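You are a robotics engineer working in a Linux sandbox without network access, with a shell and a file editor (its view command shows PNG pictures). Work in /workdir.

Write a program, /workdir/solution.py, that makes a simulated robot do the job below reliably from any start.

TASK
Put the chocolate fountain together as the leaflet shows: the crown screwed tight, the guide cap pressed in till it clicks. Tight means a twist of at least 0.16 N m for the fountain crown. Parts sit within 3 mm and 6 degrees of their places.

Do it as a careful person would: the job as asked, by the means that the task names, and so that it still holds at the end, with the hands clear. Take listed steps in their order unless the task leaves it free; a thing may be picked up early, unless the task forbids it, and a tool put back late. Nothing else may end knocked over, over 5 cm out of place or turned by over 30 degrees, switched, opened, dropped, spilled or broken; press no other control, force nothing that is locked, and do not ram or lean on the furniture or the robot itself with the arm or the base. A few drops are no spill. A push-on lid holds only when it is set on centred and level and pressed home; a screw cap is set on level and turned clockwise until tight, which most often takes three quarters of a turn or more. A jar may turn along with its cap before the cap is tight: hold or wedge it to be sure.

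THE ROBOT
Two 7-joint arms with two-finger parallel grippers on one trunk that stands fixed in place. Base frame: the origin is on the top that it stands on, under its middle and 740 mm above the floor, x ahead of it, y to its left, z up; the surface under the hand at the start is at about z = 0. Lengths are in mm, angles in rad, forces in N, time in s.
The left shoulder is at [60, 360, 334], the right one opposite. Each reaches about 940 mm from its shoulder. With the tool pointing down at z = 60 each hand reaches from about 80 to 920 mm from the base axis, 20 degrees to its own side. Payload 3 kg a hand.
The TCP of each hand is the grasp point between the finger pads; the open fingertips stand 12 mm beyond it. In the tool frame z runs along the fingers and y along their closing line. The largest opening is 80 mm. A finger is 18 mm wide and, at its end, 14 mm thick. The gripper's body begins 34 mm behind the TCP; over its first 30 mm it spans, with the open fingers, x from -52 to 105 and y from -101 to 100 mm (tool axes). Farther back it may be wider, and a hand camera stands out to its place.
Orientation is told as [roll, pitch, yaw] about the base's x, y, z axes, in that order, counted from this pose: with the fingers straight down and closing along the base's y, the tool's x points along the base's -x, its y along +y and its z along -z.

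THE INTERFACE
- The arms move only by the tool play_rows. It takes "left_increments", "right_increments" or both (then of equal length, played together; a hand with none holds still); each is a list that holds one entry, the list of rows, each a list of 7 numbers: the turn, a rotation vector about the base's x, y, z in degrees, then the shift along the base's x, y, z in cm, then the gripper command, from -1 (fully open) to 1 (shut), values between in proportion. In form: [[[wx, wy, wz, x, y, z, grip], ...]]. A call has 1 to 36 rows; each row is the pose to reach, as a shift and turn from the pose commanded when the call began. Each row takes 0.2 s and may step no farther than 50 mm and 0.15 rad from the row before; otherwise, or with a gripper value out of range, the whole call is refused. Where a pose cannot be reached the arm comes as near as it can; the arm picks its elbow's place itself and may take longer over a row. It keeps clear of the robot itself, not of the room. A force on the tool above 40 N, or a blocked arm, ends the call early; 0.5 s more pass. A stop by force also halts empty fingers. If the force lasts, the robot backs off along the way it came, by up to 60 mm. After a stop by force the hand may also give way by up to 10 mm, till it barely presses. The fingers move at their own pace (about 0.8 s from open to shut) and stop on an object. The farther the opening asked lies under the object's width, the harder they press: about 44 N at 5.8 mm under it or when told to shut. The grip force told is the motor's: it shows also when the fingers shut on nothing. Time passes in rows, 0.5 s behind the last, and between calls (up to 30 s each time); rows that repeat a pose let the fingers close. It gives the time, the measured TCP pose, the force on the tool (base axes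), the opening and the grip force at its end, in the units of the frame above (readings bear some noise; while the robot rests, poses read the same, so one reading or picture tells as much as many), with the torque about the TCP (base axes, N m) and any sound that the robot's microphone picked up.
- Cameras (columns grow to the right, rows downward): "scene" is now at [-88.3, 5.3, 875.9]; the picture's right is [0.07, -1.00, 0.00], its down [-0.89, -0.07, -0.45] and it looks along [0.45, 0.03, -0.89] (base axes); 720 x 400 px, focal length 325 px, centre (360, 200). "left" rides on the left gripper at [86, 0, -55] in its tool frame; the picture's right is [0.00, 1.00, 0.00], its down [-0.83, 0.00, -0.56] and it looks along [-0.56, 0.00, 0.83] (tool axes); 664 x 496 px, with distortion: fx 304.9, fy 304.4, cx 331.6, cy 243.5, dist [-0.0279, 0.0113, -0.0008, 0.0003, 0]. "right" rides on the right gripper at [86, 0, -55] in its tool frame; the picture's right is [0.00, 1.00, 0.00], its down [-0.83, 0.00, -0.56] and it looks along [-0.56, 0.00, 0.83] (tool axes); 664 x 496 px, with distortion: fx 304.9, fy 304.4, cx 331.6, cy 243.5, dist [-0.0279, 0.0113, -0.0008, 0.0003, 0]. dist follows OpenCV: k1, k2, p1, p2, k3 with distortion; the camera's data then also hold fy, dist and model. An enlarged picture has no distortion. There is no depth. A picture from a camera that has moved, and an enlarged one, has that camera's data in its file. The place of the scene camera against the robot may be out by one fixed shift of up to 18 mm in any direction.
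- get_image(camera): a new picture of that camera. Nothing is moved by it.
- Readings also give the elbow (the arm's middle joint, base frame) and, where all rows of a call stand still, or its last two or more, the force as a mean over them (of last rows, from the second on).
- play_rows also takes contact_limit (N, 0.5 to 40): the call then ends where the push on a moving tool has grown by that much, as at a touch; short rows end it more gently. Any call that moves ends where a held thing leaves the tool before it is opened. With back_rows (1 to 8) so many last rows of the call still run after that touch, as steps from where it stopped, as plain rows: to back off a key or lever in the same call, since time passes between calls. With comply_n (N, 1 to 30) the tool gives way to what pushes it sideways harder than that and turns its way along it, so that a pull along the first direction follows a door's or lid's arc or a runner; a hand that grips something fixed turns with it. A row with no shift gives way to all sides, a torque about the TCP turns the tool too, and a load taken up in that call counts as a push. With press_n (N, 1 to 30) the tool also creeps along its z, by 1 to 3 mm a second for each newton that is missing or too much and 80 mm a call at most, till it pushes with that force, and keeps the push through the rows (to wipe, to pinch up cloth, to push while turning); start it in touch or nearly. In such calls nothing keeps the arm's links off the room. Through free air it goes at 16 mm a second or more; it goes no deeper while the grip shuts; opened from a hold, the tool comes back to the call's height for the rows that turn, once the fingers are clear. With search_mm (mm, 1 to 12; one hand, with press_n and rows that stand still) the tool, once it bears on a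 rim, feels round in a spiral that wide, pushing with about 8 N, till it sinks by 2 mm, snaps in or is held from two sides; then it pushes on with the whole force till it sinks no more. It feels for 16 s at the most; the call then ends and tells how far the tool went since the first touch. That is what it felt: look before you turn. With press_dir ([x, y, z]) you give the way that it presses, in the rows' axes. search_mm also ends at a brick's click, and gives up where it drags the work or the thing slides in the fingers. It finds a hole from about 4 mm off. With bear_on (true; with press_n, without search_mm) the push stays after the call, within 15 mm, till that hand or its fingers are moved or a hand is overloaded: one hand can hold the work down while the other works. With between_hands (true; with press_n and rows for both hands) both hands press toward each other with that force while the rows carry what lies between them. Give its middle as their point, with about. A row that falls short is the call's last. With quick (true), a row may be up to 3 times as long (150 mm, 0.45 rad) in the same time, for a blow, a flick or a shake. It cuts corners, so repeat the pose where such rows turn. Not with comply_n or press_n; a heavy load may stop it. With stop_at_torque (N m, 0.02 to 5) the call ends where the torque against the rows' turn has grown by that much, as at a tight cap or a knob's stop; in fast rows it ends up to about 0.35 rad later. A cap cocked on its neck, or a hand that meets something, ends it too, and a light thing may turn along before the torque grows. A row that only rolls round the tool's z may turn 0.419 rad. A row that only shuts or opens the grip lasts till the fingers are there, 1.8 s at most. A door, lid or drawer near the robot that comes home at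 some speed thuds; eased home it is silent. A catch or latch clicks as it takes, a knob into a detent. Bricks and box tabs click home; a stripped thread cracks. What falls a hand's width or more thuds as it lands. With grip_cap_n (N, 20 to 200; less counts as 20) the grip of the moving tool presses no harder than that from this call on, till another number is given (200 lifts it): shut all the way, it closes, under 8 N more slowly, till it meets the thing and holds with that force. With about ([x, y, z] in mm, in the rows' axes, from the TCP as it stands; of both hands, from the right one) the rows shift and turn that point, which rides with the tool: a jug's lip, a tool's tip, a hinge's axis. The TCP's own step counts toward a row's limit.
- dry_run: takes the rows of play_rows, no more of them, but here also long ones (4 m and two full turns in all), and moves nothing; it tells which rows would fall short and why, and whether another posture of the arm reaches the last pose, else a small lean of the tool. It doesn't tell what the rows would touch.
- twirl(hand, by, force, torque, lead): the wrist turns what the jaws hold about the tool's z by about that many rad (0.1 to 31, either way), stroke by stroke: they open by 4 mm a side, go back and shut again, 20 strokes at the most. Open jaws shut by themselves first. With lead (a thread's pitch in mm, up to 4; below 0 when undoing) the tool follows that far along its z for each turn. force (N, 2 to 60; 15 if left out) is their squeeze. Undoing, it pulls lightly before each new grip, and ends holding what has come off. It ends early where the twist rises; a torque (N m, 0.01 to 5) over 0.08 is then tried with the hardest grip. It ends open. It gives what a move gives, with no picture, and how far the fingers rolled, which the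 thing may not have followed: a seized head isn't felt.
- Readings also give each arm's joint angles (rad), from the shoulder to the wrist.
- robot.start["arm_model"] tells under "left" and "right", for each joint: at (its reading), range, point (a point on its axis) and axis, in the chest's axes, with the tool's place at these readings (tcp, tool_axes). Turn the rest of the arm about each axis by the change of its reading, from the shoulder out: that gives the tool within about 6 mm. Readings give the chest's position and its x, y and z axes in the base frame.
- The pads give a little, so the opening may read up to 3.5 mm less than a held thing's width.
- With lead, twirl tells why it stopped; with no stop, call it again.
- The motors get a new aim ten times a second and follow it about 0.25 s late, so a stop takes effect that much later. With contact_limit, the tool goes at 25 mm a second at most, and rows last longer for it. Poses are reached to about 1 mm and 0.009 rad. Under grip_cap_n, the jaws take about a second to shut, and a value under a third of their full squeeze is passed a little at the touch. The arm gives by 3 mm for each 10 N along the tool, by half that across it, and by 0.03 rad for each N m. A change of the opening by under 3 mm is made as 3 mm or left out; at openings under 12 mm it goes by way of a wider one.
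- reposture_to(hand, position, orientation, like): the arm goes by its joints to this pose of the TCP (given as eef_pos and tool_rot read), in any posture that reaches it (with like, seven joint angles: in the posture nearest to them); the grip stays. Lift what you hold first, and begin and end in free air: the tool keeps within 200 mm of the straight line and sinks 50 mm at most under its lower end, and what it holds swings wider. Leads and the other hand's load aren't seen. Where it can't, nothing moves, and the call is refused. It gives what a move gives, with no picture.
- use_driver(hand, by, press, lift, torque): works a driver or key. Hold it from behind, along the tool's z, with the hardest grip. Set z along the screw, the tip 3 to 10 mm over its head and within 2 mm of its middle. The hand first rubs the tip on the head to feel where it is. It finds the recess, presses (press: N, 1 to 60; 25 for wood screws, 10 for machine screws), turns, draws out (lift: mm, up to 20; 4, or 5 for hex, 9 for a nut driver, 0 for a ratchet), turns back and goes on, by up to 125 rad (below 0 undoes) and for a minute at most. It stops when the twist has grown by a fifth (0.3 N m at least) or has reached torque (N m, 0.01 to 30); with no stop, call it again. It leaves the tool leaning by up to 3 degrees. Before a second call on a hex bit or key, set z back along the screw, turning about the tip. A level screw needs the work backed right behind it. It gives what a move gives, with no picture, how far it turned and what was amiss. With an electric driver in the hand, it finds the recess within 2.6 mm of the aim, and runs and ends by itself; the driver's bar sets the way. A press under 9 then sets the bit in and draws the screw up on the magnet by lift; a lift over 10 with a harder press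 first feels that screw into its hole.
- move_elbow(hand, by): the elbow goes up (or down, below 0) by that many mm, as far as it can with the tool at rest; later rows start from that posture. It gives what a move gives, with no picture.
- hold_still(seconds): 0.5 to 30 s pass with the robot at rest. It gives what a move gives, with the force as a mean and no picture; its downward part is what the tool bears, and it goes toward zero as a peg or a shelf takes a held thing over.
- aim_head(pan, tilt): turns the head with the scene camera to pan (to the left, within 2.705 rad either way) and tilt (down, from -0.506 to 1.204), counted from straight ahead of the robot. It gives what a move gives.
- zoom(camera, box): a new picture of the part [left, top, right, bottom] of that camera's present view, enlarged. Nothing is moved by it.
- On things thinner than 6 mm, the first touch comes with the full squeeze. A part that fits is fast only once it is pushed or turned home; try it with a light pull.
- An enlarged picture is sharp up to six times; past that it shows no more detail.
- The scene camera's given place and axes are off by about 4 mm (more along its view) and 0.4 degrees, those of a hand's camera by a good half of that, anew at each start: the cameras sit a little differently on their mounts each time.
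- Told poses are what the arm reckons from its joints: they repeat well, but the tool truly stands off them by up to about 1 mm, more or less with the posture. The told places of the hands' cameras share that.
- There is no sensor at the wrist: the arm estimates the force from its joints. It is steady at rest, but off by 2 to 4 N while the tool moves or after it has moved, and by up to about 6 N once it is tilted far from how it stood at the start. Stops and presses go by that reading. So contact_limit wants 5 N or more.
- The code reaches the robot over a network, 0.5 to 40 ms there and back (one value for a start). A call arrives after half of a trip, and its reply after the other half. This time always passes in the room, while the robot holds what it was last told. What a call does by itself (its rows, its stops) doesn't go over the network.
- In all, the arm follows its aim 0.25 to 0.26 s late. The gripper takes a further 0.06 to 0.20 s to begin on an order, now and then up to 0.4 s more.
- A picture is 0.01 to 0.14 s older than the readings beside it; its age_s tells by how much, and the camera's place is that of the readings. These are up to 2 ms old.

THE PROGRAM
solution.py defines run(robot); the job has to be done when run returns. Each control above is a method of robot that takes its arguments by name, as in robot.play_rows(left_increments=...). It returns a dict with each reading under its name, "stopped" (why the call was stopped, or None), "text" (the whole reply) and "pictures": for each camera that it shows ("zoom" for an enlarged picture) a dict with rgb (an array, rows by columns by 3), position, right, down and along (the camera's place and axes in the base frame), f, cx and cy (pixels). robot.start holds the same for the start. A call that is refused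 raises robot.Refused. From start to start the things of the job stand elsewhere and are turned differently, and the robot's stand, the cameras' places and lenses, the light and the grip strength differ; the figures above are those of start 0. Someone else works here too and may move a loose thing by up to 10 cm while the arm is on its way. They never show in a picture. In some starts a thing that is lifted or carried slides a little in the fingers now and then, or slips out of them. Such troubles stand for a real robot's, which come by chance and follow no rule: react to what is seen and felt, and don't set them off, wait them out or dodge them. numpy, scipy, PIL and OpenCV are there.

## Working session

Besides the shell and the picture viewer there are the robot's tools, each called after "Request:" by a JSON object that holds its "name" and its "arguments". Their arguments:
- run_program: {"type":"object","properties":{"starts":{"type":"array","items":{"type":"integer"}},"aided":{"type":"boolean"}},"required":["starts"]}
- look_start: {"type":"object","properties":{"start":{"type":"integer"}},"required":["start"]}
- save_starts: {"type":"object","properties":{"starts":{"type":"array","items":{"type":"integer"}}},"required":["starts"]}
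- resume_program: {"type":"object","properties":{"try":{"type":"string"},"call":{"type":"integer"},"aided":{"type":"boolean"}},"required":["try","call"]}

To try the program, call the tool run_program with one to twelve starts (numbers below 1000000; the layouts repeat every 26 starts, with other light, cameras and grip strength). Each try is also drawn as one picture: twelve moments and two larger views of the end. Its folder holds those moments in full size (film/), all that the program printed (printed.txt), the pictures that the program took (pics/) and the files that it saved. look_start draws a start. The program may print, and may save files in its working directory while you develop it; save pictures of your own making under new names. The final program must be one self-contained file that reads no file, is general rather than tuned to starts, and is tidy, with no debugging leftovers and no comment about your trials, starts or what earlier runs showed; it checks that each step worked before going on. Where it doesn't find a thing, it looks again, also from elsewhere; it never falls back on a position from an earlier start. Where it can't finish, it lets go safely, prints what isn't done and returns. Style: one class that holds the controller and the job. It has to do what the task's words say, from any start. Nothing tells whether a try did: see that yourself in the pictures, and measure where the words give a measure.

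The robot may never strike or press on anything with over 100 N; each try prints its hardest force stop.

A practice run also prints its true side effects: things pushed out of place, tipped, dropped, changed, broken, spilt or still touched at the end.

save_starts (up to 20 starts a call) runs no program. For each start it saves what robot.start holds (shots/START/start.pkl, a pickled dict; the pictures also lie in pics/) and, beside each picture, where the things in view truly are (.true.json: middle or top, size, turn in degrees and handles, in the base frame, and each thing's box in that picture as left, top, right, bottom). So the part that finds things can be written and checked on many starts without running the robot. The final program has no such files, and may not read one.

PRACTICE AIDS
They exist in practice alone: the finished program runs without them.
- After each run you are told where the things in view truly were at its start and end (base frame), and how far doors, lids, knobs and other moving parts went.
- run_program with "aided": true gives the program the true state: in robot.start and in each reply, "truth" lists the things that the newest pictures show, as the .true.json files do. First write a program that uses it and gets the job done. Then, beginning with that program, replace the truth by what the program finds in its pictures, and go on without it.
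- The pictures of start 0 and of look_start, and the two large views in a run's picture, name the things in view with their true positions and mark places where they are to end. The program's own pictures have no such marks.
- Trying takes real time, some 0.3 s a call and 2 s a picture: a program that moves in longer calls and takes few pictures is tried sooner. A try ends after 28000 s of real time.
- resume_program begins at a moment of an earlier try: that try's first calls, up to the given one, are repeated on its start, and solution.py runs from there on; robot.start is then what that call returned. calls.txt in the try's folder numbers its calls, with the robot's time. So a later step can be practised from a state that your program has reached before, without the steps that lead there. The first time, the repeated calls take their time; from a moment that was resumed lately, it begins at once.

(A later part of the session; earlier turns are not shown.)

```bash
            raise RuntimeError(f"the fingers did not close on the {part.shape.name}")

    def gripping(self, part):
        return self.gap() > 0.7 * part.width

    def set_aside(self):
        """Stands the held part on a free spot of the board from where it is easy to fit."""
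        part = self.held
        spots = apply(self.board, box((-360 + part.shape.radius, -120 + part.shape.radius, 0),
                                      (360 - part.shape.radius, 120 - part.shape.radius, 0), 20)[::2])
        room = np.min([distance(shape, where, spots) for shape, where in self.solids(part)], axis=0) - part.shape.radius
        far = np.max([np.linalg.norm((spots - shoulder)[:, :2], axis=1) for shoulder in self.shoulder.values()], axis=0)
        worth = np.minimum(room, 70) - np.maximum(far - 650, 0)
        spots = [pose(spot) for spot in spots[np.argsort(-worth)[:12]]]
        spot, _ = self.plan_setting(spots, 24)
        self.travel(moved(spot @ np.linalg.inv(self.hold), 30 * Z))
        self.inspect_hold()
        tool = self.tool_for(spot)
        self.move(moved(tool, 15 * Z))
        if self.feel_way(moved(tool, -4 * Z)) > 9:
            raise RuntimeError(f"the spot for the {part.shape.name} is not free")
        self.release()

    def plan_setting(self, places, ways, lift=0):
        """The easiest of the ways to turn the held part about its axis at one of the places."""
        options = []
        for place in places:
            for yaw in np.arange(ways) * 2 * np.pi / ways:
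                where = place @ pose(turn=Z * yaw)
                tool = moved(where @ np.linalg.inv(self.hold), lift * where[:3, 2])
                room = self.room(tool, self.held.width + 18, self.held)
                options.append((self.strain(tool) + 0.02 * max(0, 25 - room) ** 2, where, tool))
        return min(options, key=lambda option: option[0])[1:]

    def tool_for(self, place, keyed=False):
        """The tool pose nearest to the present one that puts the held part at a place."""
        across = (self.tool() @ self.hold)[:3, 0] @ place[:3, :3]
        yaw = heading(across) - (wrap(heading(across), np.pi / 2) if keyed else 0)
        return place @ pose(turn=Z * yaw) @ np.linalg.inv(self.hold)

    def release(self):
        part = self.held
        part.pose, self.held = self.tool() @ self.hold, None
        self.set_opening(part.width + 14)
        self.move(moved(self.tool(), (part.shape.height - part.grip + 30) * part.pose[:3, 2]), 10)

    # ------------------------------------------------------------ fitting

    def insert(self, part):
        """Lines the held part up over the fountain, lowers it as far as it goes and lets go."""
        above = self.fountain.shape.height + (25 if part.shape.keyed else 12)
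        self.aim(part, above)
        axis, seat = self.fountain.pose[:3, 2], self.fountain.pose @ pose(Z * part.seat)
        tool = self.tool_for(seat, part.shape.keyed)
        self.move(moved(tool, (above - part.seat) * axis), 15)
        self.settle(moved(tool, (self.fountain.shape.height + 3 - part.seat) * axis))
        # The palm would meet the auger's tip: the lower rings slide the last of their way down the tube.
        lowest = max(-2, self.fountain.shape.height + 3 - PALM - self.height_of(tool))
        goal = moved(tool, lowest * axis)
        allowed = max(lowest, part.play) + 2 - lowest
        if self.feel_way(goal) > allowed and self.coax(part, goal) > allowed:
            raise RuntimeError(f"the {part.shape.name} did not go on")
        self.release()
        part.pose = moved(part.pose, -max(0, lowest) * axis)

    def aim(self, part, above):
        """Holds the part beside the fountain's top and measures both with the same camera."""
        for _ in range(3):
            _, tool = self.plan_setting([self.fountain.pose @ pose(Z * above)], 4 if part.shape.keyed else 24)
            beside = [moved(tool, side * (part.shape.radius + 28) * tool[:3, 1]) for side in (-1, 1)]
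            self.travel(min(beside, key=self.strain))
            if self.inspect_top():
                return self.inspect_hold()
            self.locate(self.fountain)
        raise RuntimeError("the fountain's top can't be made out")

    def coax(self, part, goal):
        """Pushes lightly while turning a keyed part to and fro, or feeling round with a plain one."""
        axis = self.fountain.pose[:3, 2]
        if part.shape.keyed:
            start, centre = self.tool(), self.fountain.pose[:3, 3]
            for yaw in np.radians([3, -3, 6, -6, 9, -9, 12, -12]):
                level = moved(start, (self.height_of(self.tool()) - self.height_of(start)) * axis)
                self.follow([moved(level, turn=yaw * axis, about=centre)], rest=3, press_n=6)
                if self.height_of(start) - self.height_of(self.tool()) > 4:
                    break
        else:
            self.follow([self.tool()], rest=3, press_n=8, search_mm=3)
        return self.feel_way(moved(self.tool(), (self.height_of(goal) - self.height_of(self.tool())) * axis))

    def height_of(self, where):
        """Height over the fountain's foot, along its axis."""
        return (where - self.fountain.pose)[:3, 3] @ self.fountain.pose[:3, 2]

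    def check_seated(self, part, tolerance):
        rise = self.inspect_seat(part)
        if rise > tolerance:
            raise RuntimeError(f"the {part.shape.name} sits {rise:.0f} mm too high")
        if part.shape.keyed:
            self.fountain.pose = self.fountain.pose @ pose(turn=Z * heading(part.pose[:3, 0] @ self.fountain.pose[:3, :3]))

    def wring(self, part, grip, width, force, angles):
        """One clockwise stroke on a fitted part, pressing it down. Returns the twist at its end."""
        side, axis, centre = SIDE[self.hand], self.fountain.pose[:3, 2], self.fountain.pose[:3, 3]
        height = self.height_of(part.pose) + grip
        start = self.stance(self.fountain.pose, height, side * angles / 2)
        self.set_opening(part.width + 14)
        if abs(self.height_of(self.tool()) - height) > 10:
            self.travel(moved(start, 35 * axis))
        else:
            self.follow(self.arc(self.tool(), start))
        if self.feel_way(start) > 3:
            raise RuntimeError(f"the hand met something on its way to the {part.shape.name}")
        self.settle(start)
        self.close_on(part, width)
        start = self.tool()
        self.follow([moved(start, turn=-yaw * axis, about=centre) for yaw in np.linspace(0, angles, 34)],
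                    rest=2, press_n=force)
        loaded = np.array(self.readings[self.hand + "_wrist_torque"])
        self.follow([moved(self.tool(), 0.3 * force * axis)])
        self.set_opening(part.width + 14)
        return (loaded - self.readings[self.hand + "_wrist_torque"]) @ axis

    def seat_tiers(self, part):
        """The upper tiers can catch on their spacers; turning the top one under a push settles both."""
        for _ in range(4):
            if self.inspect_seat(part) < 1.2:
                return
            self.wring(part, 29, part.width, 9, 3.6)
            self.move(moved(self.tool(), 45 * self.fountain.pose[:3, 2]), 10)
        self.check_seated(part, 2.6)

    def tighten_crown(self, part):
        """The tube turns along unless it is pressed on the pan, so the push sets the twist."""
        stroke, axis = 4.2, self.fountain.pose[:3, 2]
        rise = self.inspect_seat(part)
        for force in [6] + [10] * int(rise / THREAD_PITCH * 2 * np.pi / stroke) + [24, 24, 28, 30]:
            twist = self.wring(part, 13, 40, force, stroke)
            sunk = min(THREAD_PITCH * stroke / (2 * np.pi), self.height_of(part.pose) - part.seat)
            part.pose = moved(part.pose, -sunk * axis)
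            if force > 20 and twist > 1.25 * TIGHT:
                break
        self.set_opening(80)
        self.move(moved(self.tool(), 55 * axis), 10)
        self.check_seated(part, 1.5)
        if twist < TIGHT:
            raise RuntimeError(f"the crown takes only {twist:.2f} N m")

    def press_cap(self, part):
        """Pushes on the cap's knob with the shut fingertips, ever harder, till it clicks."""
        axis = self.fountain.pose[:3, 2]
        touch = self.stance(self.fountain.pose, part.seat + CAP.height + 12, 0)
        self.travel(moved(touch, 25 * axis), 0)
        self.settle(moved(touch, 10 * axis))
        self.feel_way(moved(touch, -3 * axis))
        clicked = "snap" in self.readings["text"]
        for force, deeper in ((15, 0), (22, 0), (30, 0), (None, 3), (None, 7)):
            if not clicked:
                push = {"press_n": force} if force else {}
                self.follow([moved(self.tool(), -deeper * axis)], rest=5, **push)
                clicked = "snap" in self.readings["text"]
        self.follow([moved(self.tool(), 45 * axis)], 10)
        self.set_opening(80)
        self.check_seated(part, 1.5)
        if not clicked:
            raise RuntimeError("the cap did not click")

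    # ------------------------------------------------------------ looking

    def survey(self):
        """With both arms out of the way, the head camera finds the board, the leaflet and the parts."""
        for self.hand in SIDE:
            self.park()
        self.call("aim_head", pan=0.0, tilt=1.05)
        self.learn_lens("scene", self.call("get_image", camera="scene"), pose())
        view = self.look((400, 0, 0), 450, "scene")
        board = search([view], BOARD, [pose((450, 0, BOARD_TOP), Z * yaw) for yaw in np.arange(0, np.pi, 0.025)],
                       grid(240, 7), (10, 0.1, 0.001, 0.03), False)
        view.known.append((BOARD, board.pose))
        leaflet = search([view], LEAFLET, [pose((300, 0, 0), Z * yaw) for yaw in np.arange(0, 2 * np.pi, 0.05)],
                         grid(400, 7), (10, 0.1, 0.001, 0.05), False)
        if board.match < 0.5:
            raise RuntimeError("the board can't be seen")
        self.board = board.pose
        self.furniture.append((LEAFLET, leaflet.pose))
        views = [self.look(station, 215, "scene") for station in self.stations()]
        self.take_stock(views, self.board_places(), 0.6)
        self.locate(self.fountain)
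        self.travel(self.viewpoint(self.fountain.pose[:3, 3], 210, 0))
        self.inspect(self.fountain)

    def stations(self):
        return apply(self.board, [(along, 0, 0) for along in (-290, 0, 290)])

    def board_places(self):
        return apply(self.board, box((-400, -160, 0), (400, 160, 0), 81)[::2])

    def take_stock(self, views, places, enough):
        """Finds the things that the views should show: first where they were, then at all these places."""
        loose = sorted((part for part in self.parts if part is not self.held), key=lambda part: PLAINEST_FIRST.index(part.shape.name))
        wanted = [thing for thing in [self.fountain] + loose
                  if not thing.seen or min(off_centre(view, thing.pose[:3, 3]) for view in views) < 0.85]
        for stage, needed in enumerate((0.55, 0.7, enough)):
            for thing in [thing for thing in wanted if thing.seen or stage]:
                shape = thing.shape
                for view in views:
                    view.solids = view.hand + view.known
                if stage:
                    guesses = upright(shape, places) + (leaning(shape, places) if stage == 2 else [])
                    fit = search(views, shape, guesses, grid(50, 2.5), (5, 3, 0.02 * stage ** 2, 0.3), False)
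                else:
                    fit = search(views, shape, spun(shape, [thing.pose]), grid(25, 2.5), (5, 3, 0.02, 0.3), False)
                thing.seen = fit.quality > needed
                if thing.seen:
                    thing.pose = fit.pose
                    wanted = [other for other in wanted if other is not thing]
                    for view in views:
                        view.known.append((shape, fit.pose))

    def locate(self, thing):
        """Looks from above where the thing was; failing that, over the whole board, from two sides."""
        if thing.pose is not None:
            place = thing.pose[:3, 3]
            self.take_stock([self.overlook(place, 0.8)], place + grid(80, 80), 0.66)
        for roll in (0.8, -1.2):
            if not thing.seen:
                self.take_stock([self.overlook(place, roll) for place in self.stations()], self.board_places(), 0.58)
        if not thing.seen:
            raise RuntimeError(f"the {thing.shape.name} can't be found")

    def overlook(self, place, roll):
        if not self.held:
            spans = {hand: np.linalg.norm((place - at)[:2]) for hand, at in self.shoulder.items()}
            self.use(min(SIDE, key=lambda hand: abs(spans[hand] - 500) - 80 * (hand == self.hand)))
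        self.travel(self.viewpoint(place, 330 + (self.held.grip if self.held else 0), 60, roll))
        return self.look(place, 200)

    def viewpoint(self, place, height, back, roll=0.8):
        """A pose in easy reach from which the hand's camera sees a place."""
        options = []
        for turn in np.linspace(-2, 2, 11):
            for further in (0, 50, 100, 150):
                tool = self.stance(pose((place[0], place[1], 0)), height, turn) @ pose(X * (back + further))
                options.append((3 * self.strain(tool) + abs(turn - roll) + further / 50, tool))
        return min(options, key=lambda option: option[0])[1]

    def calibrate(self):
        """Seen from three sides, a part seems to shift by the error in the camera's given place."""
        def worth(thing):
            tool = self.stance(thing.pose, 210, 0)
            return thing.shape.radius - 40 * (self.strain(tool) > 1) - 40 * (thing.pose[2, 2] < 0.9995)
        mark = max((thing for thing in [self.fountain] + self.parts if thing.seen), key=worth)
        rates, places = [], []
        for roll in (-1.6, 0, 1.6):
            self.travel(self.stance(pose(mark.pose[:3, 3]), max(160, mark.shape.height + 60), roll), 80)
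            self.inspect(mark, 25)
            rates.append(np.hstack([np.eye(3)[:, :2], self.tool()[:3, :3]]))
            places.append(mark.pose[:3, 3] - BOARD_TOP * Z)
        solution, misfit = np.linalg.lstsq(np.vstack(rates), np.hstack(places), rcond=None)[:2]
        if misfit[0] > 6:
            raise RuntimeError(f"the {mark.shape.name} did not keep still")
        self.lens_error[self.hand] = solution[2:]

    def close_ups(self, thing, where, slack=10, key=None):
        """A picture of the whole thing and, if it is keyed, a closer one of its top."""
        shape = thing.shape
        views = [self.look(apply(where, Z * shape.height / 2), np.hypot(shape.radius, shape.height / 2) + slack)]
        if shape.keyed and thing is not self.fountain and shape.height > 50:
            views.append(self.look(apply(where, Z * (shape.height - 20)), 18 + slack))
        for view in views:
            view.solids = view.hand + self.solids(thing)
        return views

    def inspect(self, thing, slack=10):
        """Measures a thing that stands under the hand."""
        shape, doubt, shifts = thing.shape, (3, 3, 0.1, 0.2), grid(slack, 1.5)
        views, place = self.close_ups(thing, thing.pose, slack), [thing.pose[:3, 3]]
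        fit = measure(views, shape, spun(shape, [thing.pose]), shifts, doubt)
        if fit.match < 0.75:
            other = measure(views, shape, upright(shape, place) + leaning(shape, place), shifts, doubt)
            fit = max(fit, other, key=lambda fit: fit.match)
        thing.seen = fit.match > 0.55
        if not thing.seen:
            raise RuntimeError(f"the {shape.name} is not where it was")
        if angle(fit.pose[:3, 2], Z) < 0.04:
            level = moved(fit.pose, turn=swing(fit.pose[:3, 2], Z), about=apply(fit.pose, Z * shape.height / 2))
            fit = refine(views, shape, level, (1, 1, 1e-4, 0.1), 0.8)
        thing.pose = fit.pose

    def inspect_hold(self):
        """Measures how the held part sits in the fingers."""
        part, tool = self.held, self.tool()
        where, (across, closing, along) = tool @ self.hold, tool[:3, :3].T
        guesses = [moved(where, turn=closing * tip, about=tool[:3, 3]) for tip in np.linspace(-0.1, 0.1, 7)]
        fit = measure(self.close_ups(part, where), part.shape, guesses, grid(6, 1, across, along), (1, 1, 0.03, 0.1))
        if fit.match < 0.45:
            raise RuntimeError(f"the {part.shape.name} can't be made out in the fingers")
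        self.hold = np.linalg.inv(tool) @ fit.pose

    def inspect_top(self):
        """Measures where the fountain's top is. Says whether it was there."""
        fountain = self.fountain
        view = self.look(apply(fountain.pose, Z * (fountain.shape.height - 12)), 28)
        view.solids = view.hand + ([(self.held.shape, self.tool() @ self.hold)] if self.held else [])
        fit = measure([view], fountain.shape, [fountain.pose], grid(6, 1), (2, 0.3, 1e-4, 0.1))
        fountain.seen = fit.match > 0.5
        if fountain.seen:
            fountain.pose = moved(fit.pose, -self.height_of(fit.pose) * fountain.pose[:3, 2])
        return fountain.seen

    def inspect_seat(self, part):
        """How far above its seat the part sits on the fountain."""
        seat, axis = self.fountain.pose @ pose(Z * part.seat), self.fountain.pose[:3, 2]
        top = apply(seat, Z * max(part.shape.height, self.fountain.shape.height - part.seat))
        self.travel(self.viewpoint(top, top[2] + 30, 30, self.roll(self.tool())), 80)
        where = moved(part.pose, (part.seat - self.height_of(part.pose)) * axis)
        views = self.close_ups(part, where, 14)
        fit = measure(views, part.shape, [where], np.arange(-3, 14, 0.7)[:, None] * axis, (0.5, 2, 0.01, 0.1))
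        part.seen = fit.match > 0.5 and np.linalg.norm(np.cross(fit.pose[:3, 3] - seat[:3, 3], axis)) < 3
        if not part.seen:
            raise RuntimeError(f"the {part.shape.name} is not on its seat")
        part.pose = fit.pose
        return self.height_of(fit.pose) - part.seat

    def learn_lens(self, camera, reply, carrier):
        picture = reply["pictures"][camera]
        self.lens[camera] = Record(mount=np.linalg.inv(carrier) @ self.camera_pose(picture), focal=picture["f"],
                                   centre=np.array([picture["cx"], picture["cy"]]),
                                   size=np.array(np.shape(picture["rgb"])[1::-1]))

    @staticmethod
    def camera_pose(picture):
        where = pose(picture["position"])
        where[:3, :3] = np.column_stack([picture["right"], picture["down"], picture["along"]])
        return where

    def look(self, place, radius, camera=None):
        """An enlarged view of a ball, from the working hand's camera unless another is named."""
        lens, carrier = self.lens[camera or self.hand], pose() if camera else self.tool()
        local = apply(np.linalg.inv(carrier @ lens.mount), place)
        half = lens.size / 2 * np.clip(2 * radius * lens.focal / max(local[2], 1) / lens.size[1], 1 / 6, 0.99)
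        middle = np.clip(lens.centre + local[:2] / max(local[2], 1) * lens.focal, half, lens.size - half)
        corners = [float(value) for value in (*(middle - half), *(middle + half))]
        picture = self.call("zoom", camera=camera or self.hand, box=corners)["pictures"]["zoom"]
        where = self.camera_pose(picture)
        eye = where[:3, 3] - carrier[:3, :3] @ self.lens_error.get(camera or self.hand, np.zeros(3))
        fingers = [(FINGER, carrier @ pose((0, side * (self.gap() / 2 + 8), -PALM))) for side in (-1, 1) if not camera]
        return Record(rgb=np.float32(picture["rgb"]), eye=eye, axes=where[:3, :3], focal=picture["f"],
                      centre=np.array([picture["cx"], picture["cy"]]) - 0.5, hand=fingers, solids=fingers, known=[],
                      fields={}, blurred={})

    # ------------------------------------------------------------ room and reach

    def solids(self, but=None):
        return [(thing.shape, thing.pose) for thing in [self.fountain] + self.parts
                if thing.pose is not None and thing is not but and thing is not self.held]

    def stance(self, where, height, roll, lean=0):
        """The tool on a thing's axis, with the wrist rolled so far from the middle of its range."""
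        place = apply(where, Z * height)
        yaw = heading(place - self.shoulder[self.hand]) + SIDE[self.hand] * (roll + WRIST_MIDDLE)
        return pose(place, swing(Z, where[:3, 2])) @ pose(turn=Z * yaw) @ pose(turn=Y * lean) @ DOWN

    def roll(self, tool):
        bearing = heading(tool[:3, 3] - self.shoulder[self.hand])
        return wrap(SIDE[self.hand] * (heading(-tool[:3, 0]) - bearing) - WRIST_MIDDLE)

    def wrist(self, tool):
        inward = apply(np.linalg.inv(tool), self.shoulder[self.hand]) * (1, 1, 0)
        return apply(tool, 88 * unit(inward) - 207 * Z)

    def strain(self, tool):
        """Near 0 for an easy pose; over 2 where the arm is at the end of its reach or roll."""
        span = np.linalg.norm(self.wrist(tool) - self.shoulder[self.hand])
        return max(0, span - 675) / 18 + max(0, 330 - span) / 40 + (self.roll(tool) / 2.3) ** 4

    def room(self, tool, opening, but=None, load=np.zeros((0, 3))):
        """The gap between the hand, the forearm and a load on one side and all else on the other."""
        body, wrist = apply(tool, np.vstack([HAND, load])), self.wrist(tool)
        fingers = apply(tool, [(x, side * (opening / 2 + y), z) for side in (-1, 1) for x in (-9, 9)
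                               for y, z in ((0, 12), (14, 12), (26, -20))])
        elbow = (wrist + self.shoulder[self.hand]) / 2 + 230 * Z
        points = np.vstack([body, fingers, wrist + np.array([[0], [0.25]]) * (elbow - wrist)])
        girth = np.repeat([0, 60], [len(points) - 2, 2])
        gaps = [(distance(shape, where, points) - girth).min() for shape, where in self.solids(but) + self.furniture[3:]]
        gaps += [distance(shape, where, body).min() for shape, where in self.furniture[:3]]
        return min(gaps + [body[:, 2].min() - BOARD_TOP])

    # ------------------------------------------------------------ moving

    def use(self, hand):
        if hand != self.hand:
            self.park()
            self.hand = hand
        if hand not in self.lens_error and any(thing.seen for thing in [self.fountain] + self.parts):
            self.calibrate()

    def park(self):
        self.travel(self.stance(pose((400, 480 * SIDE[self.hand], 0)), 350, 0.8))

    def travel(self, goal, opening=None):
        """Up, across at a height that clears everything, and down."""
        start, load = self.tool(), np.zeros((0, 3))
        if self.held:
            load = apply(self.hold, self.held.shape.edges[::12, :3])
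        if opening is not None and not self.held:
            self.opening[self.hand] = opening
        for height in np.append(np.arange(max(start[2, 3], goal[2, 3]), 450, 20), max(450, start[2, 3])):
            way = self.arc(*(moved(end, Z * (height - end[2, 3])) for end in (start, goal)))
            if min(self.room(tool, 80, load=load) for tool in way) > 20:
                break
        self.move(way + [goal])

    def arc(self, start, end):
        """Poses round the shoulder from start to end that keep the wrist within its range."""
        shoulder, side = self.shoulder[self.hand], SIDE[self.hand]
        polar, leans = [], []
        for tool in (start, end):
            out = tool[:3, 3] - shoulder
            yaw = heading(out) + side * (self.roll(tool) + WRIST_MIDDLE)
            polar.append((heading(out), np.hypot(*out[:2]), out[2], yaw))
            leans.append(pose(turn=-Z * yaw) @ moved(tool, -tool[:3, 3]))
        change = np.subtract(*polar[::-1])
        count = 2 + int(max(np.hypot(change[0] * polar[1][1], change[1]) / 30, abs(change[3]) / 0.12))
        way = []
        for share in np.linspace(0, 1, count):
            bearing, reach, rise, yaw = polar[0] + share * change
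            place = shoulder + (reach * np.cos(bearing), reach * np.sin(bearing), rise)
            way.append(pose(place, Z * yaw) @ moved(leans[0], turn=share * turn_between(*leans)))
        return way

    def move(self, way, step=40):
        """A move through free air that has to arrive."""
        way = np.reshape(way, (-1, 4, 4))
        stopped = self.follow(way, step, rest=1)
        if stopped or np.linalg.norm((self.tool() - way[-1])[:3, 3]) > 10:
            raise RuntimeError(f"the {self.hand} hand did not get there ({stopped or 'out of reach'})")

    def settle(self, goal):
        for _ in range(3):
            if np.linalg.norm((self.tool() - goal)[:3, 3]) > 0.3 or np.linalg.norm(turn_between(self.tool(), goal)) > 0.004:
                self.move(goal, 10)

    def feel_way(self, goal):
        """Moves slowly till the goal or a touch. Returns the way that is left."""
        left = np.inf
        while left > 0.5:
            before, stopped = left, self.follow([goal], 4.5, contact_limit=7)
            left = np.linalg.norm((self.tool() - goal)[:3, 3])
            if not stopped or before - left < 1.5:
                break
        return left

    def follow(self, way, step=40, rest=0, **options):
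        """Plays a way of tool poses. Returns why it was stopped, if it was."""
        poses, last = [], self.tool()
        for goal in way:
            shift, turn = (goal - last)[:3, 3], turn_between(last, goal)
            count = 1 + int(max(np.linalg.norm(shift) / step, np.linalg.norm(turn) / 0.14))
            poses += [moved(last, shift * share, turn * share) for share in np.arange(1, count + 1) / count]
            last = goal
        poses += [last] * rest
        origin = self.tool()
        for first in range(0, len(poses), 36):
            grip = 1 - self.opening[self.hand] / 40
            rows = [[*np.degrees(turn_between(origin, where)), *(where - origin)[:3, 3] / 10, grip]
                    for where in poses[first:first + 36]]
            stopped = self.call("play_rows", **{self.hand + "_increments": [np.array(rows).tolist()]}, **options)["stopped"]
            if self.held and not self.gripping(self.held):
                self.held.pose = pose(self.tool()[:3, 3] * (1, 1, 0))
                raise RuntimeError(f"the {self.held.shape.name} slipped out")
            if stopped:
                return stopped
            origin = poses[first:first + 36][-1]
        return None

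    def set_opening(self, opening):
        if opening != self.opening[self.hand] or abs(self.gap() - opening) > 3:
            self.opening[self.hand] = opening
            self.follow([self.tool()])

    def call(self, name, **arguments):
        reply = getattr(self.robot, name)(**arguments)
        self.readings.update(reply)
        return reply

    def tool(self):
        turn = Rotation.from_euler("xyz", self.readings[self.hand + "_tool_rot"]).as_rotvec()
        return pose(self.readings[self.hand + "_eef_pos"], turn) @ DOWN

    def gap(self):
        return self.readings[self.hand + "_finger_gap"]


def run(robot):
    FountainBuilder(robot).run()
E
cat > dev/debug.py <<'E'


import time as _time, json as _json
_Base=FountainBuilder
def _f(v,n=1): return '['+' '.join(('%.'+str(n)+'f')%x for x in v)+']'
class FountainBuilder(_Base):
    def __init__(s,robot):
        s.n=0; s.T={}; s.t0=_time.time(); s.views=[]; s.fits=[]
        _Base.__init__(s,robot)
    def call(s,name,**k):
        r=_Base.call(s,name,**k); s.n+=1
        if r.get('truth'):
            s.lastT=r['truth']
        extra=[l for l in r['text'].split('\n') if l.startswith('heard')]
        if name=='play_rows' and (r['stopped'] or extra or 'press_n' in k):
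            h=s.hand; print('   #%d'%s.n,{a:b for a,b in k.items() if 'incr' not in a},'pos',r[h+'_eef_pos'],'F',r[h+'_force'],'T',r[h+'_wrist_torque'],'gap',r[h+'_finger_gap'],(r['stopped'] or '')[:90],extra)
        return r
    def look(s,*a,**k):
        v=_Base.look(s,*a,**k); v.n=s.n; s.views.append(v); s.views=s.views[-4:]; return v
    def vs(s,tag,shape,where,height=None):
        key=shape.name.split()[-1] if 'tier' not in shape.name else shape.name
        if key=='fountain': key='base'; shape=BASE
        c=apply(where,Z*shape.height/2); out='%s #%d t%.0f %s %s tilt %.1f yaw %.1f m%s'%(tag,s.n,s.readings['time'],key,_f(where[:3,3]),np.degrees(angle(where[:3,2],Z)),np.degrees(heading(where[:3,0])),_f(_M[-1:],2))
        L=[t for t in getattr(s,'lastT',[]) if key in t['name']]
        if L:
            t=min(L,key=lambda t:np.linalg.norm(c-t['centre'])); out+='  ERR %s tilt %.1f'%(_f(c-t['centre']),t['tilt'])
            if shape.keyed: out+=' yaw %.1f'%wrap(np.degrees(heading(where[:3,0]))-t['yaw']-(180 if shape.flight else 0),360 if shape.flight else 90)
        print(out)
    def take_stock(s,views,places,enough):
        _Base.take_stock(s,views,places,enough)
        print('stock #%d'%s.n,' '.join('%s%s%s'%(t.shape.name.split()[0 if 'tier' in t.shape.name else -1][:4],_f(t.pose[:2,3],0) if t.pose is not None else '',('' if t.seen else '?')+('T%.0f'%np.degrees(angle(t.pose[:3,2],Z)) if t.pose is not None and t.pose[2,2]<0.998 else '')) for t in [s.fountain]+s.parts),'real %.0f'%(_time.time()-s.t0))
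    def inspect(s,thing,*a):
        try: _Base.inspect(s,thing,*a)
        finally: s.vs('inspect',thing.shape,thing.pose)
    def inspect_hold(s):
        before=s.hold
        try: _Base.inspect_hold(s)
        finally: s.vs('hold',s.held.shape,s.tool()@s.hold); print('    in hand',_f(s.hold[:3,3]),'was',_f(before[:3,3]),'axis',_f(np.degrees(s.hold[:2,2])),'gap',s.gap())
    def inspect_top(s):
        r=_Base.inspect_top(s); s.vs('top',s.fountain.shape,s.fountain.pose); return r
    def inspect_seat(s,part):
        r=None
        try: r=_Base.inspect_seat(s,part); return r
        finally: s.vs('seat %s'%(r if r is None else round(r,1)),part.shape,part.pose)
    def calibrate(s):
        _Base.calibrate(s); print('lens error',s.hand,_f(s.lens_error[s.hand],2))
    def plan_grasp(s,part,hands):
        h,t=_Base.plan_grasp(s,part,hands); w,s.hand=s.hand,h
        if len(hands)==1: print('grasp',h,'roll %.1f'%s.roll(t),'lean %.2f'%angle(-t[:3,2],part.pose[:3,2]),'room %.0f'%s.room(t,part.width+18,part),'strain %.1f'%s.strain(t))
        s.hand=w; return h,t
    def wring(s,*a):
        r=_Base.wring(s,*a); print('   twist %.2f'%r,a[3:]); return r
    def coax(s,part,goal):
        print('COAX at %.1f above goal'%(s.height_of(s.tool())-s.height_of(goal))); r=_Base.coax(s,part,goal); print('   left %.1f'%r); return r
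    def release(s):
        print('release #%d at %.1f over seat'%(s.n,s.height_of(s.tool()@s.hold)-s.held.seat),'F',s.readings[s.hand+'_force']); _Base.release(s)
    def run(s):
        try: _Base.run(s)
        finally: print('END #%d t%.0f real %.0f'%(s.n,s.readings['time'],_time.time()-s.t0))
_M=[0]; _measure=measure
def measure(*a):
    r=_measure(*a); _M.append(r.match); return r
E
cat > dev/build.sh <<'E'
#!/bin/bash
cd /workdir
cat src/a_geometry.py src/b_shapes.py src/c_parts.py src/d_vision.py src/e_job.py > solution.py
for f in "$@"; do cat dev/$f.py >> solution.py; done
python3 -c "import ast;ast.parse(open('solution.py').read())" && wc -l solution.py
E
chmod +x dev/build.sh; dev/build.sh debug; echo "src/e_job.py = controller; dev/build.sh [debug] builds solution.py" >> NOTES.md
python3 - <<'E'
import pickle,sys
sys.path.insert(0,'/workdir')
import solution as S, numpy as np
class R: 
    start=pickle.load(open('/workdir/shots/4/start.pkl','rb')); Refused=ValueError
b=S.FountainBuilder(R()); print(b.lens['left'].mount.round(2), b.shoulder)
for b.hand in S.SIDE:
    t=b.tool(); print(b.roll(t)+S.WRIST_MIDDLE, R.start[b.hand+'_joint angles'][6], b.strain(t), b.room(t,80))
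E
```

```text
1106 solution.py
[[ -0.    -0.83  -0.56  85.2 ]
 [  1.    -0.     0.     1.1 ]
 [ -0.    -0.56   0.83 -54.3 ]
 [  0.     0.     0.     1.  ]] {'left': array([ 59.8, 360.1, 334. ]), 'right': array([  59.8, -359.9,  334. ])}
-0.09607796360957543 -0.094 0.008068126089364537 240.40688888446425
0.3693559581954542 0.37 0.0635399311667904 327.8
```

Request:
{"name": "run_program", "arguments": {"starts": [4], "aided": true}}

```text
start 4: the program ran to its end; ended at 652 s after 354 calls; force stops 0; side effects: none; picture: runs/022_start4/film.png
truly, at the start (base frame, mm): fountain base middle [495.0, -30.0, 55.0], turned 90.0 degrees; drive coupling middle [555.0, -165.0, 25.0], turned 90.0 degrees; white auger middle [435.0, -230.0, 77.0], turned 90.0 degrees; riser tube middle [465.0, -390.0, 86.0], turned 175.0 degrees; large tier middle [424.0, 319.0, 30.0], turned -103.0 degrees; black spacer middle [629.0, -183.0, 22.0], turned -45.0 degrees; middle tier middle [430.0, 135.0, 30.0], turned 90.0 degrees; black spacer middle [388.0, -192.0, 22.0], turned -84.0 degrees; small tier middle [589.0, 156.0, 30.0], turned 93.0 degrees; fountain crown middle [560.0, 235.0, 25.0], turned 90.0 degrees; guide cap middle [547.0, 334.0, 27.0], turned 98.0 degrees; fountain board middle [505.0, -30.0, 12.0], turned 90.0 degrees; fountain leaflet middle [221.0, -65.0, 133.0], turned 90.0 degrees
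truly, at the end (base frame, mm): fountain base middle [495.0, -30.0, 55.0], turned 90.0 degrees; large tier middle [496.0, -30.0, 116.0], turned -89.0 degrees; black spacer middle [496.0, -30.0, 182.0], turned -19.0 degrees; middle tier middle [495.0, -30.0, 154.0], turned -1.0 degrees; small tier middle [496.0, -30.0, 192.0], turned -20.0 degrees; fountain crown middle [496.0, -30.0, 224.0], turned 18.0 degrees; guide cap middle [496.0, -30.0, 237.0], turned 10.0 degrees
-0.5] tilt 0.0
   #268 {'press_n': 6} pos [496.8, -29.2, 228.4] F [-1.7, -1.2, 7.4] T [0.32, 0.32, 0.28] gap 38.9  []
   twist 0.08 (6, 4.2)
   #278 {'press_n': 10} pos [495.6, -29.9, 226.4] F [-2.0, 0.5, 9.9] T [0.15, 0.43, 0.4] gap 38.5  []
   twist 0.04 (10, 4.2)
   #285 {'press_n': 10} pos [496.4, -30.0, 225.2] F [-2.7, 1.7, 9.4] T [-0.15, 0.27, 0.22] gap 38.7  []
   twist -0.03 (10, 4.2)
   #294 {'press_n': 10} pos [496.0, -29.8, 223.5] F [-0.3, -0.3, 10.5] T [0.12, 0.31, 0.29] gap 38.5  []
   twist 0.00 (10, 4.2)
   #304 {'press_n': 10} pos [495.2, -29.2, 223.4] F [-2.1, 0.3, 12.0] T [0.15, 0.39, 0.36] gap 38.7  []
   twist 0.06 (10, 4.2)
   #313 {'press_n': 24} pos [496.2, -30.1, 222.5] F [-2.2, 1.6, 22.7] T [-0.11, 0.55, 0.47] gap 38.5  []
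   twist 0.20 (24, 4.2)
seat -0.5 #319 t598 crown [496.2 -28.6 210.4] tilt 0.1 yaw -72.8 m[0.84]  ERR [0.2 1.3 -0.6] tilt 0.0
stock #321 foun[495 -30] cap[551 335] real 3055
inspect #323 t608 cap [548.2 335.1 11.5] tilt 0.0 yaw 0.0 m[0.94]  ERR [1.2 1.1 -1.0] tilt 0.0
grasp left roll 0.7 lean 0.00 room 66 strain 0.0
top #330 t620 base [496.4 -30.2 11.8] tilt 0.3 yaw -58.1 m[0.84]  ERR [1.4 -0.0 -0.2] tilt 0.0 yaw 31.9
hold #331 t620 cap [452.9 -24.4 249.0] tilt 0.4 yaw -87.5 m[0.87]  ERR [1.0 0.6 -0.5] tilt 0.0
    in hand [1.7 -0.0 32.1] was [0.1 -0.1 31.8] axis [-0.4 0.6] gap 16.7
   #336 {'contact_limit': 7} pos [495.9, -30.9, 255.4] F [0.9, 1.3, 1.0] T [-0.17, 0.19, 0.31] gap 16.7 stopped in row 5 (left hand): the force on the tool changed by as much as was asked; the c []
release #337 at 0.2 over seat F [0.4, 1.1, 4.2]
seat 0.4 #341 t632 cap [496.5 -29.3 223.4] tilt 0.1 yaw -87.9 m[0.83]  ERR [0.5 0.6 -1.1] tilt 0.0
   #346 {'contact_limit': 7} pos [496.4, -29.6, 265.3] F [0.9, 0.8, 0.2] T [-0.11, 0.2, 0.33] gap 0.0 stopped in row 3 (left hand): the force on the tool changed by as much as was asked; the c []
   #347 {'contact_limit': 7} pos [496.5, -29.5, 265.3] F [0.2, 0.8, -0.1] T [-0.1, 0.14, 0.34] gap 0.0 stopped in row 1 (left hand): the force on the tool changed by as much as was asked; the c []
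   #348 {'press_n': 15} pos [497.2, -30.0, 265.0] F [-1.1, 2.5, 16.4] T [-0.01, 0.26, 0.35] gap 0.0  []
   #349 {'press_n': 22} pos [497.0, -30.2, 264.1] F [-0.8, 3.4, 20.6] T [0.04, 0.34, 0.35] gap 0.0  ['heard: snap']
seat -0.7 #353 t647 cap [496.5 -29.1 222.3] tilt 0.2 yaw -87.9 m[0.88]  ERR [0.5 0.9 -0.2] tilt 0.0
The fountain is together: the crown is tight and the cap has clicked.
END #354 t652 real 3308
```

```bash
cd /workdir; cut -c1-175 runs/022_start4/printed.txt | sed 's/stopped in row.*//' | head -135; ls runs/022_start4/pics/*.png | wc -l; sed -n '1,12p' runs/022_start4/calls.txt
```

```text
stock #8 base[493 -19] coup[557 -156] auge[435 -222] tube[465 -383] larg[423 334] spac[388 -184] midd[429 147] spac[632 -174] smal[591 170] crow[562 249] cap[548 350] real 43
inspect #10 t24 base [493.7 -28.3 11.1] tilt 0.0 yaw -0.2 m[0.94]  ERR [-1.3 1.7 -0.9] tilt 0.0 yaw -0.2
inspect #12 t30 base [496.2 -28.3 11.4] tilt 0.0 yaw -0.7 m[0.97]  ERR [1.2 1.7 -0.6] tilt 0.0 yaw -0.7
inspect #14 t35 base [496.2 -30.8 11.1] tilt 0.0 yaw 0.6 m[0.97]  ERR [1.2 -0.8 -0.9] tilt 0.0 yaw 0.6
lens error right [-1.37 -1.09 0.78]
stock #16 base[496 -29] coup[557 -164] auge[435 -222] tube[465 -383] larg[423 334] spac[388 -184] midd[430 136] spac[631 -182] smal[590 159] crow[561 238] cap[548 350] real 14
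inspect #18 t41 base [495.2 -29.7 12.2] tilt 0.0 yaw 0.2 m[0.97]  ERR [0.2 0.3 0.2] tilt 0.0 yaw 0.2
stock #20 base[496 -29] coup[557 -163] auge[436 -229] tube[465 -383] larg[423 334] spac[388 -184] midd[430 136] spac[631 -181] smal[590 159] crow[561 238] cap[548 350] real 16
inspect #22 t51 coupling [555.0 -164.6 11.7] tilt 0.0 yaw 0.0 m[0.94]  ERR [-0.0 0.4 -6.3] tilt 0.0 yaw 0.0
grasp right roll -0.3 lean 0.00 room 16 strain 0.0
top #29 t63 base [495.3 -29.2 11.8] tilt 0.4 yaw 0.3 m[0.96]  ERR [0.1 0.6 -0.2] tilt 0.0 yaw 0.3
hold #30 t63 coupling [456.8 -25.0 122.8] tilt 0.4 yaw -0.4 m[0.95]  ERR [-0.2 -0.0 -6.2] tilt 0.0 yaw 0.6
    in hand [0.7 -0.3 15.1] was [0.2 0.0 15.2] axis [0.3 0.1] gap 20.5
   #35 {'contact_limit': 7} pos [495.1, -29.1, 98.8] F [0.7, -2.4, -0.7] T [0.14, 0.02, 0.09] gap 20.5 
release #36 at -0.1 over seat F [2.0, -2.5, 4.1]
seat 0.5 #40 t76 coupling [494.4 -29.6 84.3] tilt 0.3 yaw 0.6 m[0.90]  ERR [-0.6 0.4 -5.7] tilt 0.0 yaw 0.6
stock #42 foun[496 -28] auge[437 -229] tube[467 -389] larg[423 334] spac[389 -191] midd[430 136] spac[633 -181] smal[590 159] crow[561 238] cap[548 350] real 325
inspect #45 t92 base [495.6 -30.0 11.8] tilt 0.0 yaw -3.2 m[0.94]  ERR [0.6 -0.0 -0.2] tilt 0.0 yaw -3.2
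inspect #47 t96 base [496.9 -29.3 11.7] tilt 0.0 yaw 4.5 m[0.97]  ERR [1.9 0.7 -0.3] tilt 0.0 yaw 4.5
inspect #49 t101 base [495.7 -27.3 11.8] tilt 0.0 yaw -7.9 m[0.90]  ERR [0.7 2.7 -0.2] tilt 0.0 yaw -7.9
lens error left [-0.28 1.28 0.22]
inspect #52 t105 auger [435.8 -229.2 11.4] tilt 0.0 yaw -90.3 m[0.93]  ERR [0.8 0.8 -0.6] tilt 0.0 yaw -0.3
grasp left roll 0.8 lean 0.00 room 71 strain 0.0
top #59 t116 base [495.3 -28.5 11.8] tilt 0.0 yaw 0.3 m[0.86]  ERR [0.3 1.5 -0.2] tilt 0.0 yaw 0.3
hold #61 t116 auger [530.6 -12.2 123.2] tilt 0.6 yaw -97.3 m[0.93]  ERR [1.1 0.2 -0.9] tilt 0.0 yaw -0.3
    in hand [0.4 -0.1 100.1] was [0.2 -0.3 100.5] axis [-0.8 0.6] gap 22.0
   #66 {'contact_limit': 7} pos [494.0, -28.2, 197.7] F [0.8, -0.9, 0.9] T [0.03, 0.12, 0.02] gap 22.0 
release #67 at -0.3 over seat F [0.6, -1.0, 3.4]
seat -0.4 #72 t128 auger [495.8 -29.2 97.4] tilt 0.1 yaw -89.8 m[0.93]  ERR [0.8 0.7 -0.6] tilt 0.0 yaw 0.2
stock #75 foun[495 -29] tube[467 -390] larg[423 334] spac[389 -191] midd[430 136] spac[633 -180] smal[590 159] crow[561 238] cap[548 350] real 533
inspect #77 t138 tube [465.7 -389.5 11.5] tilt 0.0 yaw -0.0 m[0.95]  ERR [0.7 0.5 -0.5] tilt 0.0
grasp right roll 0.8 lean 0.00 room 125 strain 0.3
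top #84 t151 base [495.3 -28.1 11.8] tilt 0.1 yaw -56.5 m[0.88]  ERR [0.4 2.0 -0.2] tilt 0.0 yaw 33.5
hold #85 t151 tube [442.8 -26.6 239.6] tilt 0.3 yaw 90.0 m[0.86]  ERR [-0.4 0.8 -0.4] tilt 0.0
    in hand [-0.0 0.1 127.5] was [0.2 0.5 127.9] axis [-0.1 -0.0] gap 30.1
   #90 {'contact_limit': 7} pos [495.8, -28.2, 199.4] F [0.4, -2.0, 0.4] T [0.12, 0.0, 0.13] gap 30.1 
   #91 {'contact_limit': 7} pos [495.6, -28.5, 199.3] F [0.6, -1.9, 1.0] T [0.19, -0.06, 0.04] gap 30.1 
release #91 at 0.0 over seat F [0.6, -1.9, 1.0]
seat -0.4 #95 t170 tube [494.8 -28.3 71.4] tilt 0.1 yaw 89.9 m[0.96]  ERR [-0.3 0.5 -0.6] tilt 0.0
stock #98 foun[495 -28] larg[425 321] spac[389 -191] midd[430 136] spac[633 -180] smal[589 156] crow[561 235] cap[549 334] real 686
inspect #102 t195 large tier [423.9 319.3 11.7] tilt 0.0 yaw 0.0 m[0.91]  ERR [-0.1 0.3 -0.8] tilt 0.0
grasp right roll 0.7 lean 0.00 room 56 strain 0.7
top #109 t207 base [495.1 -29.9 11.8] tilt 0.1 yaw -56.4 m[0.95]  ERR [0.1 0.2 -0.2] tilt 0.0 yaw 33.6
hold #110 t207 large tier [580.3 -39.1 240.1] tilt 0.3 yaw 18.6 m[0.85]  ERR [0.3 0.9 -0.4] tilt 0.0
    in hand [-0.3 -0.1 34.9] was [-0.4 -0.1 35.1] axis [0.2 0.3] gap 34.6
release #115 at 62.5 over seat F [1.5, -1.3, -0.3]
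seat -0.1 #119 t220 large tier [495.0 -28.8 98.7] tilt 0.2 yaw 18.5 m[0.96]  ERR [-0.0 1.2 0.2] tilt 0.0
stock #121 foun[494 -28] spac[388 -190] midd[430 136] spac[633 -180] smal[589 156] crow[561 235] cap[549 334] real 855
inspect #125 t237 spacer [388.6 -191.0 11.9] tilt 0.0 yaw 0.0 m[0.88]  ERR [0.6 1.0 -0.1] tilt 0.0
grasp left roll -0.9 lean 0.00 room 28 strain 0.0
top #132 t249 base [495.5 -27.7 12.8] tilt 0.5 yaw -57.3 m[0.71]  ERR [0.5 2.0 0.8] tilt 0.0 yaw 32.7
hold #133 t249 spacer [448.1 -28.2 240.4] tilt 0.4 yaw 63.3 m[0.88]  ERR [0.2 0.8 -0.6] tilt 0.0
    in hand [0.4 0.1 19.3] was [0.4 -0.0 19.0] axis [0.1 0.2] gap 36.4
release #138 at 43.1 over seat F [0.8, -0.1, 0.2]
seat -1.2 #142 t261 spacer [495.7 -28.6 133.5] tilt 0.1 yaw 63.5 m[0.95]  ERR [0.7 1.4 -0.5] tilt 0.0
stock #144 foun[495 -29] midd[431 136] spac[633 -180] smal[589 157] crow[563 236] cap[551 336] real 982
inspect #146 t268 middle tier [430.7 136.5 12.3] tilt 0.0 yaw -0.0 m[0.90]  ERR [0.7 1.5 -0.2] tilt 0.0
grasp left roll 0.8 lean 0.00 room 38 strain 0.0
top #153 t280 base [496.2 -29.9 11.5] tilt 0.3 yaw -57.4 m[0.91]  ERR [1.0 0.3 -0.5] tilt 0.0 yaw 32.6
hold #154 t280 middle tier [420.7 -27.4 239.4] tilt 0.4 yaw -57.2 m[0.86]  ERR [0.6 0.6 -0.1] tilt 0.0
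    in hand [0.8 0.7 35.5] was [-0.2 0.1 35.5] axis [-0.3 -0.4] gap 35.3
release #159 at 24.4 over seat F [1.1, 0.8, -0.1]
seat 2.8 #163 t293 middle tier [495.2 -28.1 139.3] tilt 0.3 yaw -57.1 m[0.90]  ERR [0.1 0.9 -0.2] tilt 0.0
stock #166 foun[495 -29] spac[631 -182] smal[589 157] crow[563 236] cap[551 336] real 1127
inspect #168 t306 spacer [628.6 -182.5 11.9] tilt 0.0 yaw 0.0 m[0.91]  ERR [-0.4 0.5 -0.1] tilt 0.0
grasp right roll 1.0 lean 0.00 room 31 strain 0.0
top #175 t318 base [495.8 -28.6 12.1] tilt 0.3 yaw -56.6 m[0.82]  ERR [0.7 1.2 0.1] tilt 0.0 yaw 33.4
hold #176 t318 spacer [541.0 -38.1 239.9] tilt 0.5 yaw 77.4 m[0.96]  ERR [-0.1 0.8 -0.1] tilt 0.0
    in hand [-0.3 0.1 19.5] was [0.2 0.0 19.2] axis [-0.1 0.0] gap 36.4
release #181 at 6.0 over seat F [0.4, -0.9, 0.5]
seat 1.9 #185 t329 spacer [494.8 -29.2 174.0] tilt 0.5 yaw 77.8 m[0.94]  ERR [-0.3 0.7 0.0] tilt 0.0
stock #188 foun[495 -29] smal[590 158] crow[562 237] cap[550 337] real 1260
inspect #190 t341 small tier [590.2 157.1 12.2] tilt 0.0 yaw 0.0 m[0.84]  ERR [1.2 1.1 -0.3] tilt 0.0
grasp left roll 0.8 lean 0.00 room 27 strain 0.0
top #197 t353 base [495.4 -28.9 11.8] tilt 0.3 yaw -57.8 m[0.70]  ERR [0.4 1.3 -0.2] tilt 0.0 yaw 32.2
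hold #198 t353 small tier [558.9 -14.4 239.6] tilt 0.5 yaw -56.9 m[0.79]  ERR [0.7 1.6 0.1] tilt 1.0
    in hand [2.2 1.1 32.1] was [0.3 0.1 31.9] axis [-0.3 -0.5] gap 35.1
   #203 {'contact_limit': 7} pos [495.7, -30.1, 209.0] F [0.7, -0.9, 0.5] T [0.03, 0.18, 0.09] gap 35.1 
   #204 {'contact_limit': 7} pos [495.0, -30.6, 208.9] F [1.3, -0.4, 0.1] T [-0.08, 0.26, 0.1] gap 35.1 
release #204 at 2.0 over seat F [1.3, -0.4, 0.1]
seat 2.2 #208 t366 small tier [494.9 -28.1 177.0] tilt 0.5 yaw -56.8 m[0.80]  ERR [-0.1 0.7 -0.5] tilt 0.0
seat 2.2 #210 t368 small tier [495.4 -27.8 177.0] tilt 0.5 yaw -56.8 m[0.81]  ERR [0.4 1.0 -0.5] tilt 0.0
   #218 {'press_n': 9} pos [494.1, -28.5, 207.3] F [-1.9, -3.6, 8.3] T [0.02, 0.19, 0.16] gap 34.4  []
   twist 0.00 (9, 3.6)
seat 2.2 #223 t393 small tier [495.9 -28.1 177.0] tilt 0.4 yaw -56.8 m[0.71]  ERR [1.0 0.9 -0.5] tilt 1.0
   #231 {'press_n': 9} pos [494.2, -28.7, 205.0] F [-0.3, -2.3, 9.2] T [0.05, 0.3, 0.26] gap 34.4  []
   twist 0.06 (9, 3.6)
seat 0.3 #236 t420 small tier [495.3 -28.2 175.2] tilt 0.3 yaw -56.8 m[0.85]  ERR [0.2 1.7 0.7] tilt 0.0
stock #238 foun[495 -29] crow[562 236] cap[550 336] real 1779
inspect #240 t429 crown [560.8 236.2 12.1] tilt 0.0 yaw -0.0 m[0.89]  ERR [0.8 1.2 0.1] tilt 0.0
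grasp left roll 0.7 lean 0.00 room 36 strain 0.0
top #247 t441 base [495.4 -29.7 11.8] tilt 0.3 yaw -58.1 m[0.94]  ERR [0.4 0.5 -0.2] tilt 0.0 yaw 31.9
hold #248 t441 crown [442.9 -28.1 239.4] tilt 0.6 yaw -72.7 m[0.90]  ERR [1.0 0.9 -0.6] tilt 1.0
    in hand [0.8 0.3 24.1] was [-0.0 -0.0 23.9] axis [-0.3 0.3] gap 47.2
   #253 {'contact_limit': 7} pos [494.9, -29.7, 240.8] F [0.5, 0.2, -0.3] T [-0.03, 0.14, 0.2] gap 47.2 
   #254 {'contact_limit': 7} pos [495.3, -29.2, 240.7] F [1.7, -1.9, -1.0] T [0.07, 0.19, 0.22] gap 47.2 
release #254 at 5.8 over seat F [1.7, -1.9, -1.0]
seat 5.7 #258 t453 crown [495.4 -28.5 216.5] tilt 0.0 yaw -72.8 m[0.93]  ERR [0.4 0.5 -0.5] tilt 0.0
seat 5.7 #260 t454 crown [495.1 -28.4 216.5] tilt 0.0 yaw -72.8 m[0.92]  ERR [0.1 0.6 -0.5] tilt 0.0
   #268 {'press_n': 6} pos [496.8, -29.2, 228.4] F [-1.7, -1.2, 7.4] T [0.32, 0.32, 0.28] gap 38.9  []
   twist 0.08 (6, 4.2)
   #278 {'press_n': 10} pos [495.6, -29.9, 226.4] F [-2.0, 0.5, 9.9] T [0.15, 0.43, 0.4] gap 38.5  []
   twist 0.04 (10, 4.2)
   #285 {'press_n': 10} pos [496.4, -30.0, 225.2] F [-2.7, 1.7, 9.4] T [-0.15, 0.27, 0.22] gap 38.7  []
   twist -0.03 (10, 4.2)
   #294 {'press_n': 10} pos [496.0, -29.8, 223.5] F [-0.3, -0.3, 10.5] T [0.12, 0.31, 0.29] gap 38.5  []
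   twist 0.00 (10, 4.2)
   #304 {'press_n': 10} pos [495.2, -29.2, 223.4] F [-2.1, 0.3, 12.0] T [0.15, 0.39, 0.36] gap 38.7  []
   twist 0.06 (10, 4.2)
   #313 {'press_n': 24} pos [496.2, -30.1, 222.5] F [-2.2, 1.6, 22.7] T [-0.11, 0.55, 0.47] gap 38.5  []
   twist 0.20 (24, 4.2)
seat -0.5 #319 t598 crown [496.2 -28.6 210.4] tilt 0.1 yaw -72.8 m[0.84]  ERR [0.2 1.3 -0.6] tilt 0.0
stock #321 foun[495 -30] cap[551 335] real 3055
inspect #323 t608 cap [548.2 335.1 11.5] tilt 0.0 yaw 0.0 m[0.94]  ERR [1.2 1.1 -1.0] tilt 0.0
grasp left roll 0.7 lean 0.00 room 66 strain 0.0
top #330 t620 base [496.4 -30.2 11.8] tilt 0.3 yaw -58.1 m[0.84]  ERR [1.4 -0.0 -0.2] tilt 0.0 yaw 31.9
hold #331 t620 cap [452.9 -24.4 249.0] tilt 0.4 yaw -87.5 m[0.87]  ERR [1.0 0.6 -0.5] tilt 0.0
    in hand [1.7 -0.0 32.1] was [0.1 -0.1 31.8] axis [-0.4 0.6] gap 16.7
   #336 {'contact_limit': 7} pos [495.9, -30.9, 255.4] F [0.9, 1.3, 1.0] T [-0.17, 0.19, 0.31] gap 16.7 
release #337 at 0.2 over seat F [0.4, 1.1, 4.2]
seat 0.4 #341 t632 cap [496.5 -29.3 223.4] tilt 0.1 yaw -87.9 m[0.83]  ERR [0.5 0.6 -1.1] tilt 0.0
   #346 {'contact_limit': 7} pos [496.4, -29.6, 265.3] F [0.9, 0.8, 0.2] T [-0.11, 0.2, 0.33] gap 0.0 
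   #347 {'contact_limit': 7} pos [496.5, -29.5, 265.3] F [0.2, 0.8, -0.1] T [-0.1, 0.14, 0.34] gap 0.0 
   #348 {'press_n': 15} pos [497.2, -30.0, 265.0] F [-1.1, 2.5, 16.4] T [-0.01, 0.26, 0.35] gap 0.0  []
   #349 {'press_n': 22} pos [497.0, -30.2, 264.1] F [-0.8, 3.4, 20.6] T [0.04, 0.34, 0.35] gap 0.0  ['heard: snap']
seat -0.7 #353 t647 cap [496.5 -29.1 222.3] tilt 0.2 yaw -87.9 m[0.88]  ERR [0.5 0.9 -0.2] tilt 0.0
The fountain is together: the crown is tight and the cap has clicked.
END #354 t652 real 3308
75
1 2.1 s play_rows
2 5.7 s play_rows
3 6.8 s aim_head
4 6.8 s get_image
5 6.8 s zoom
6 9.8 s zoom
7 9.8 s zoom
8 9.9 s zoom
9 24.1 s play_rows
10 24.2 s zoom
11 30.2 s play_rows
12 30.2 s zoom
```

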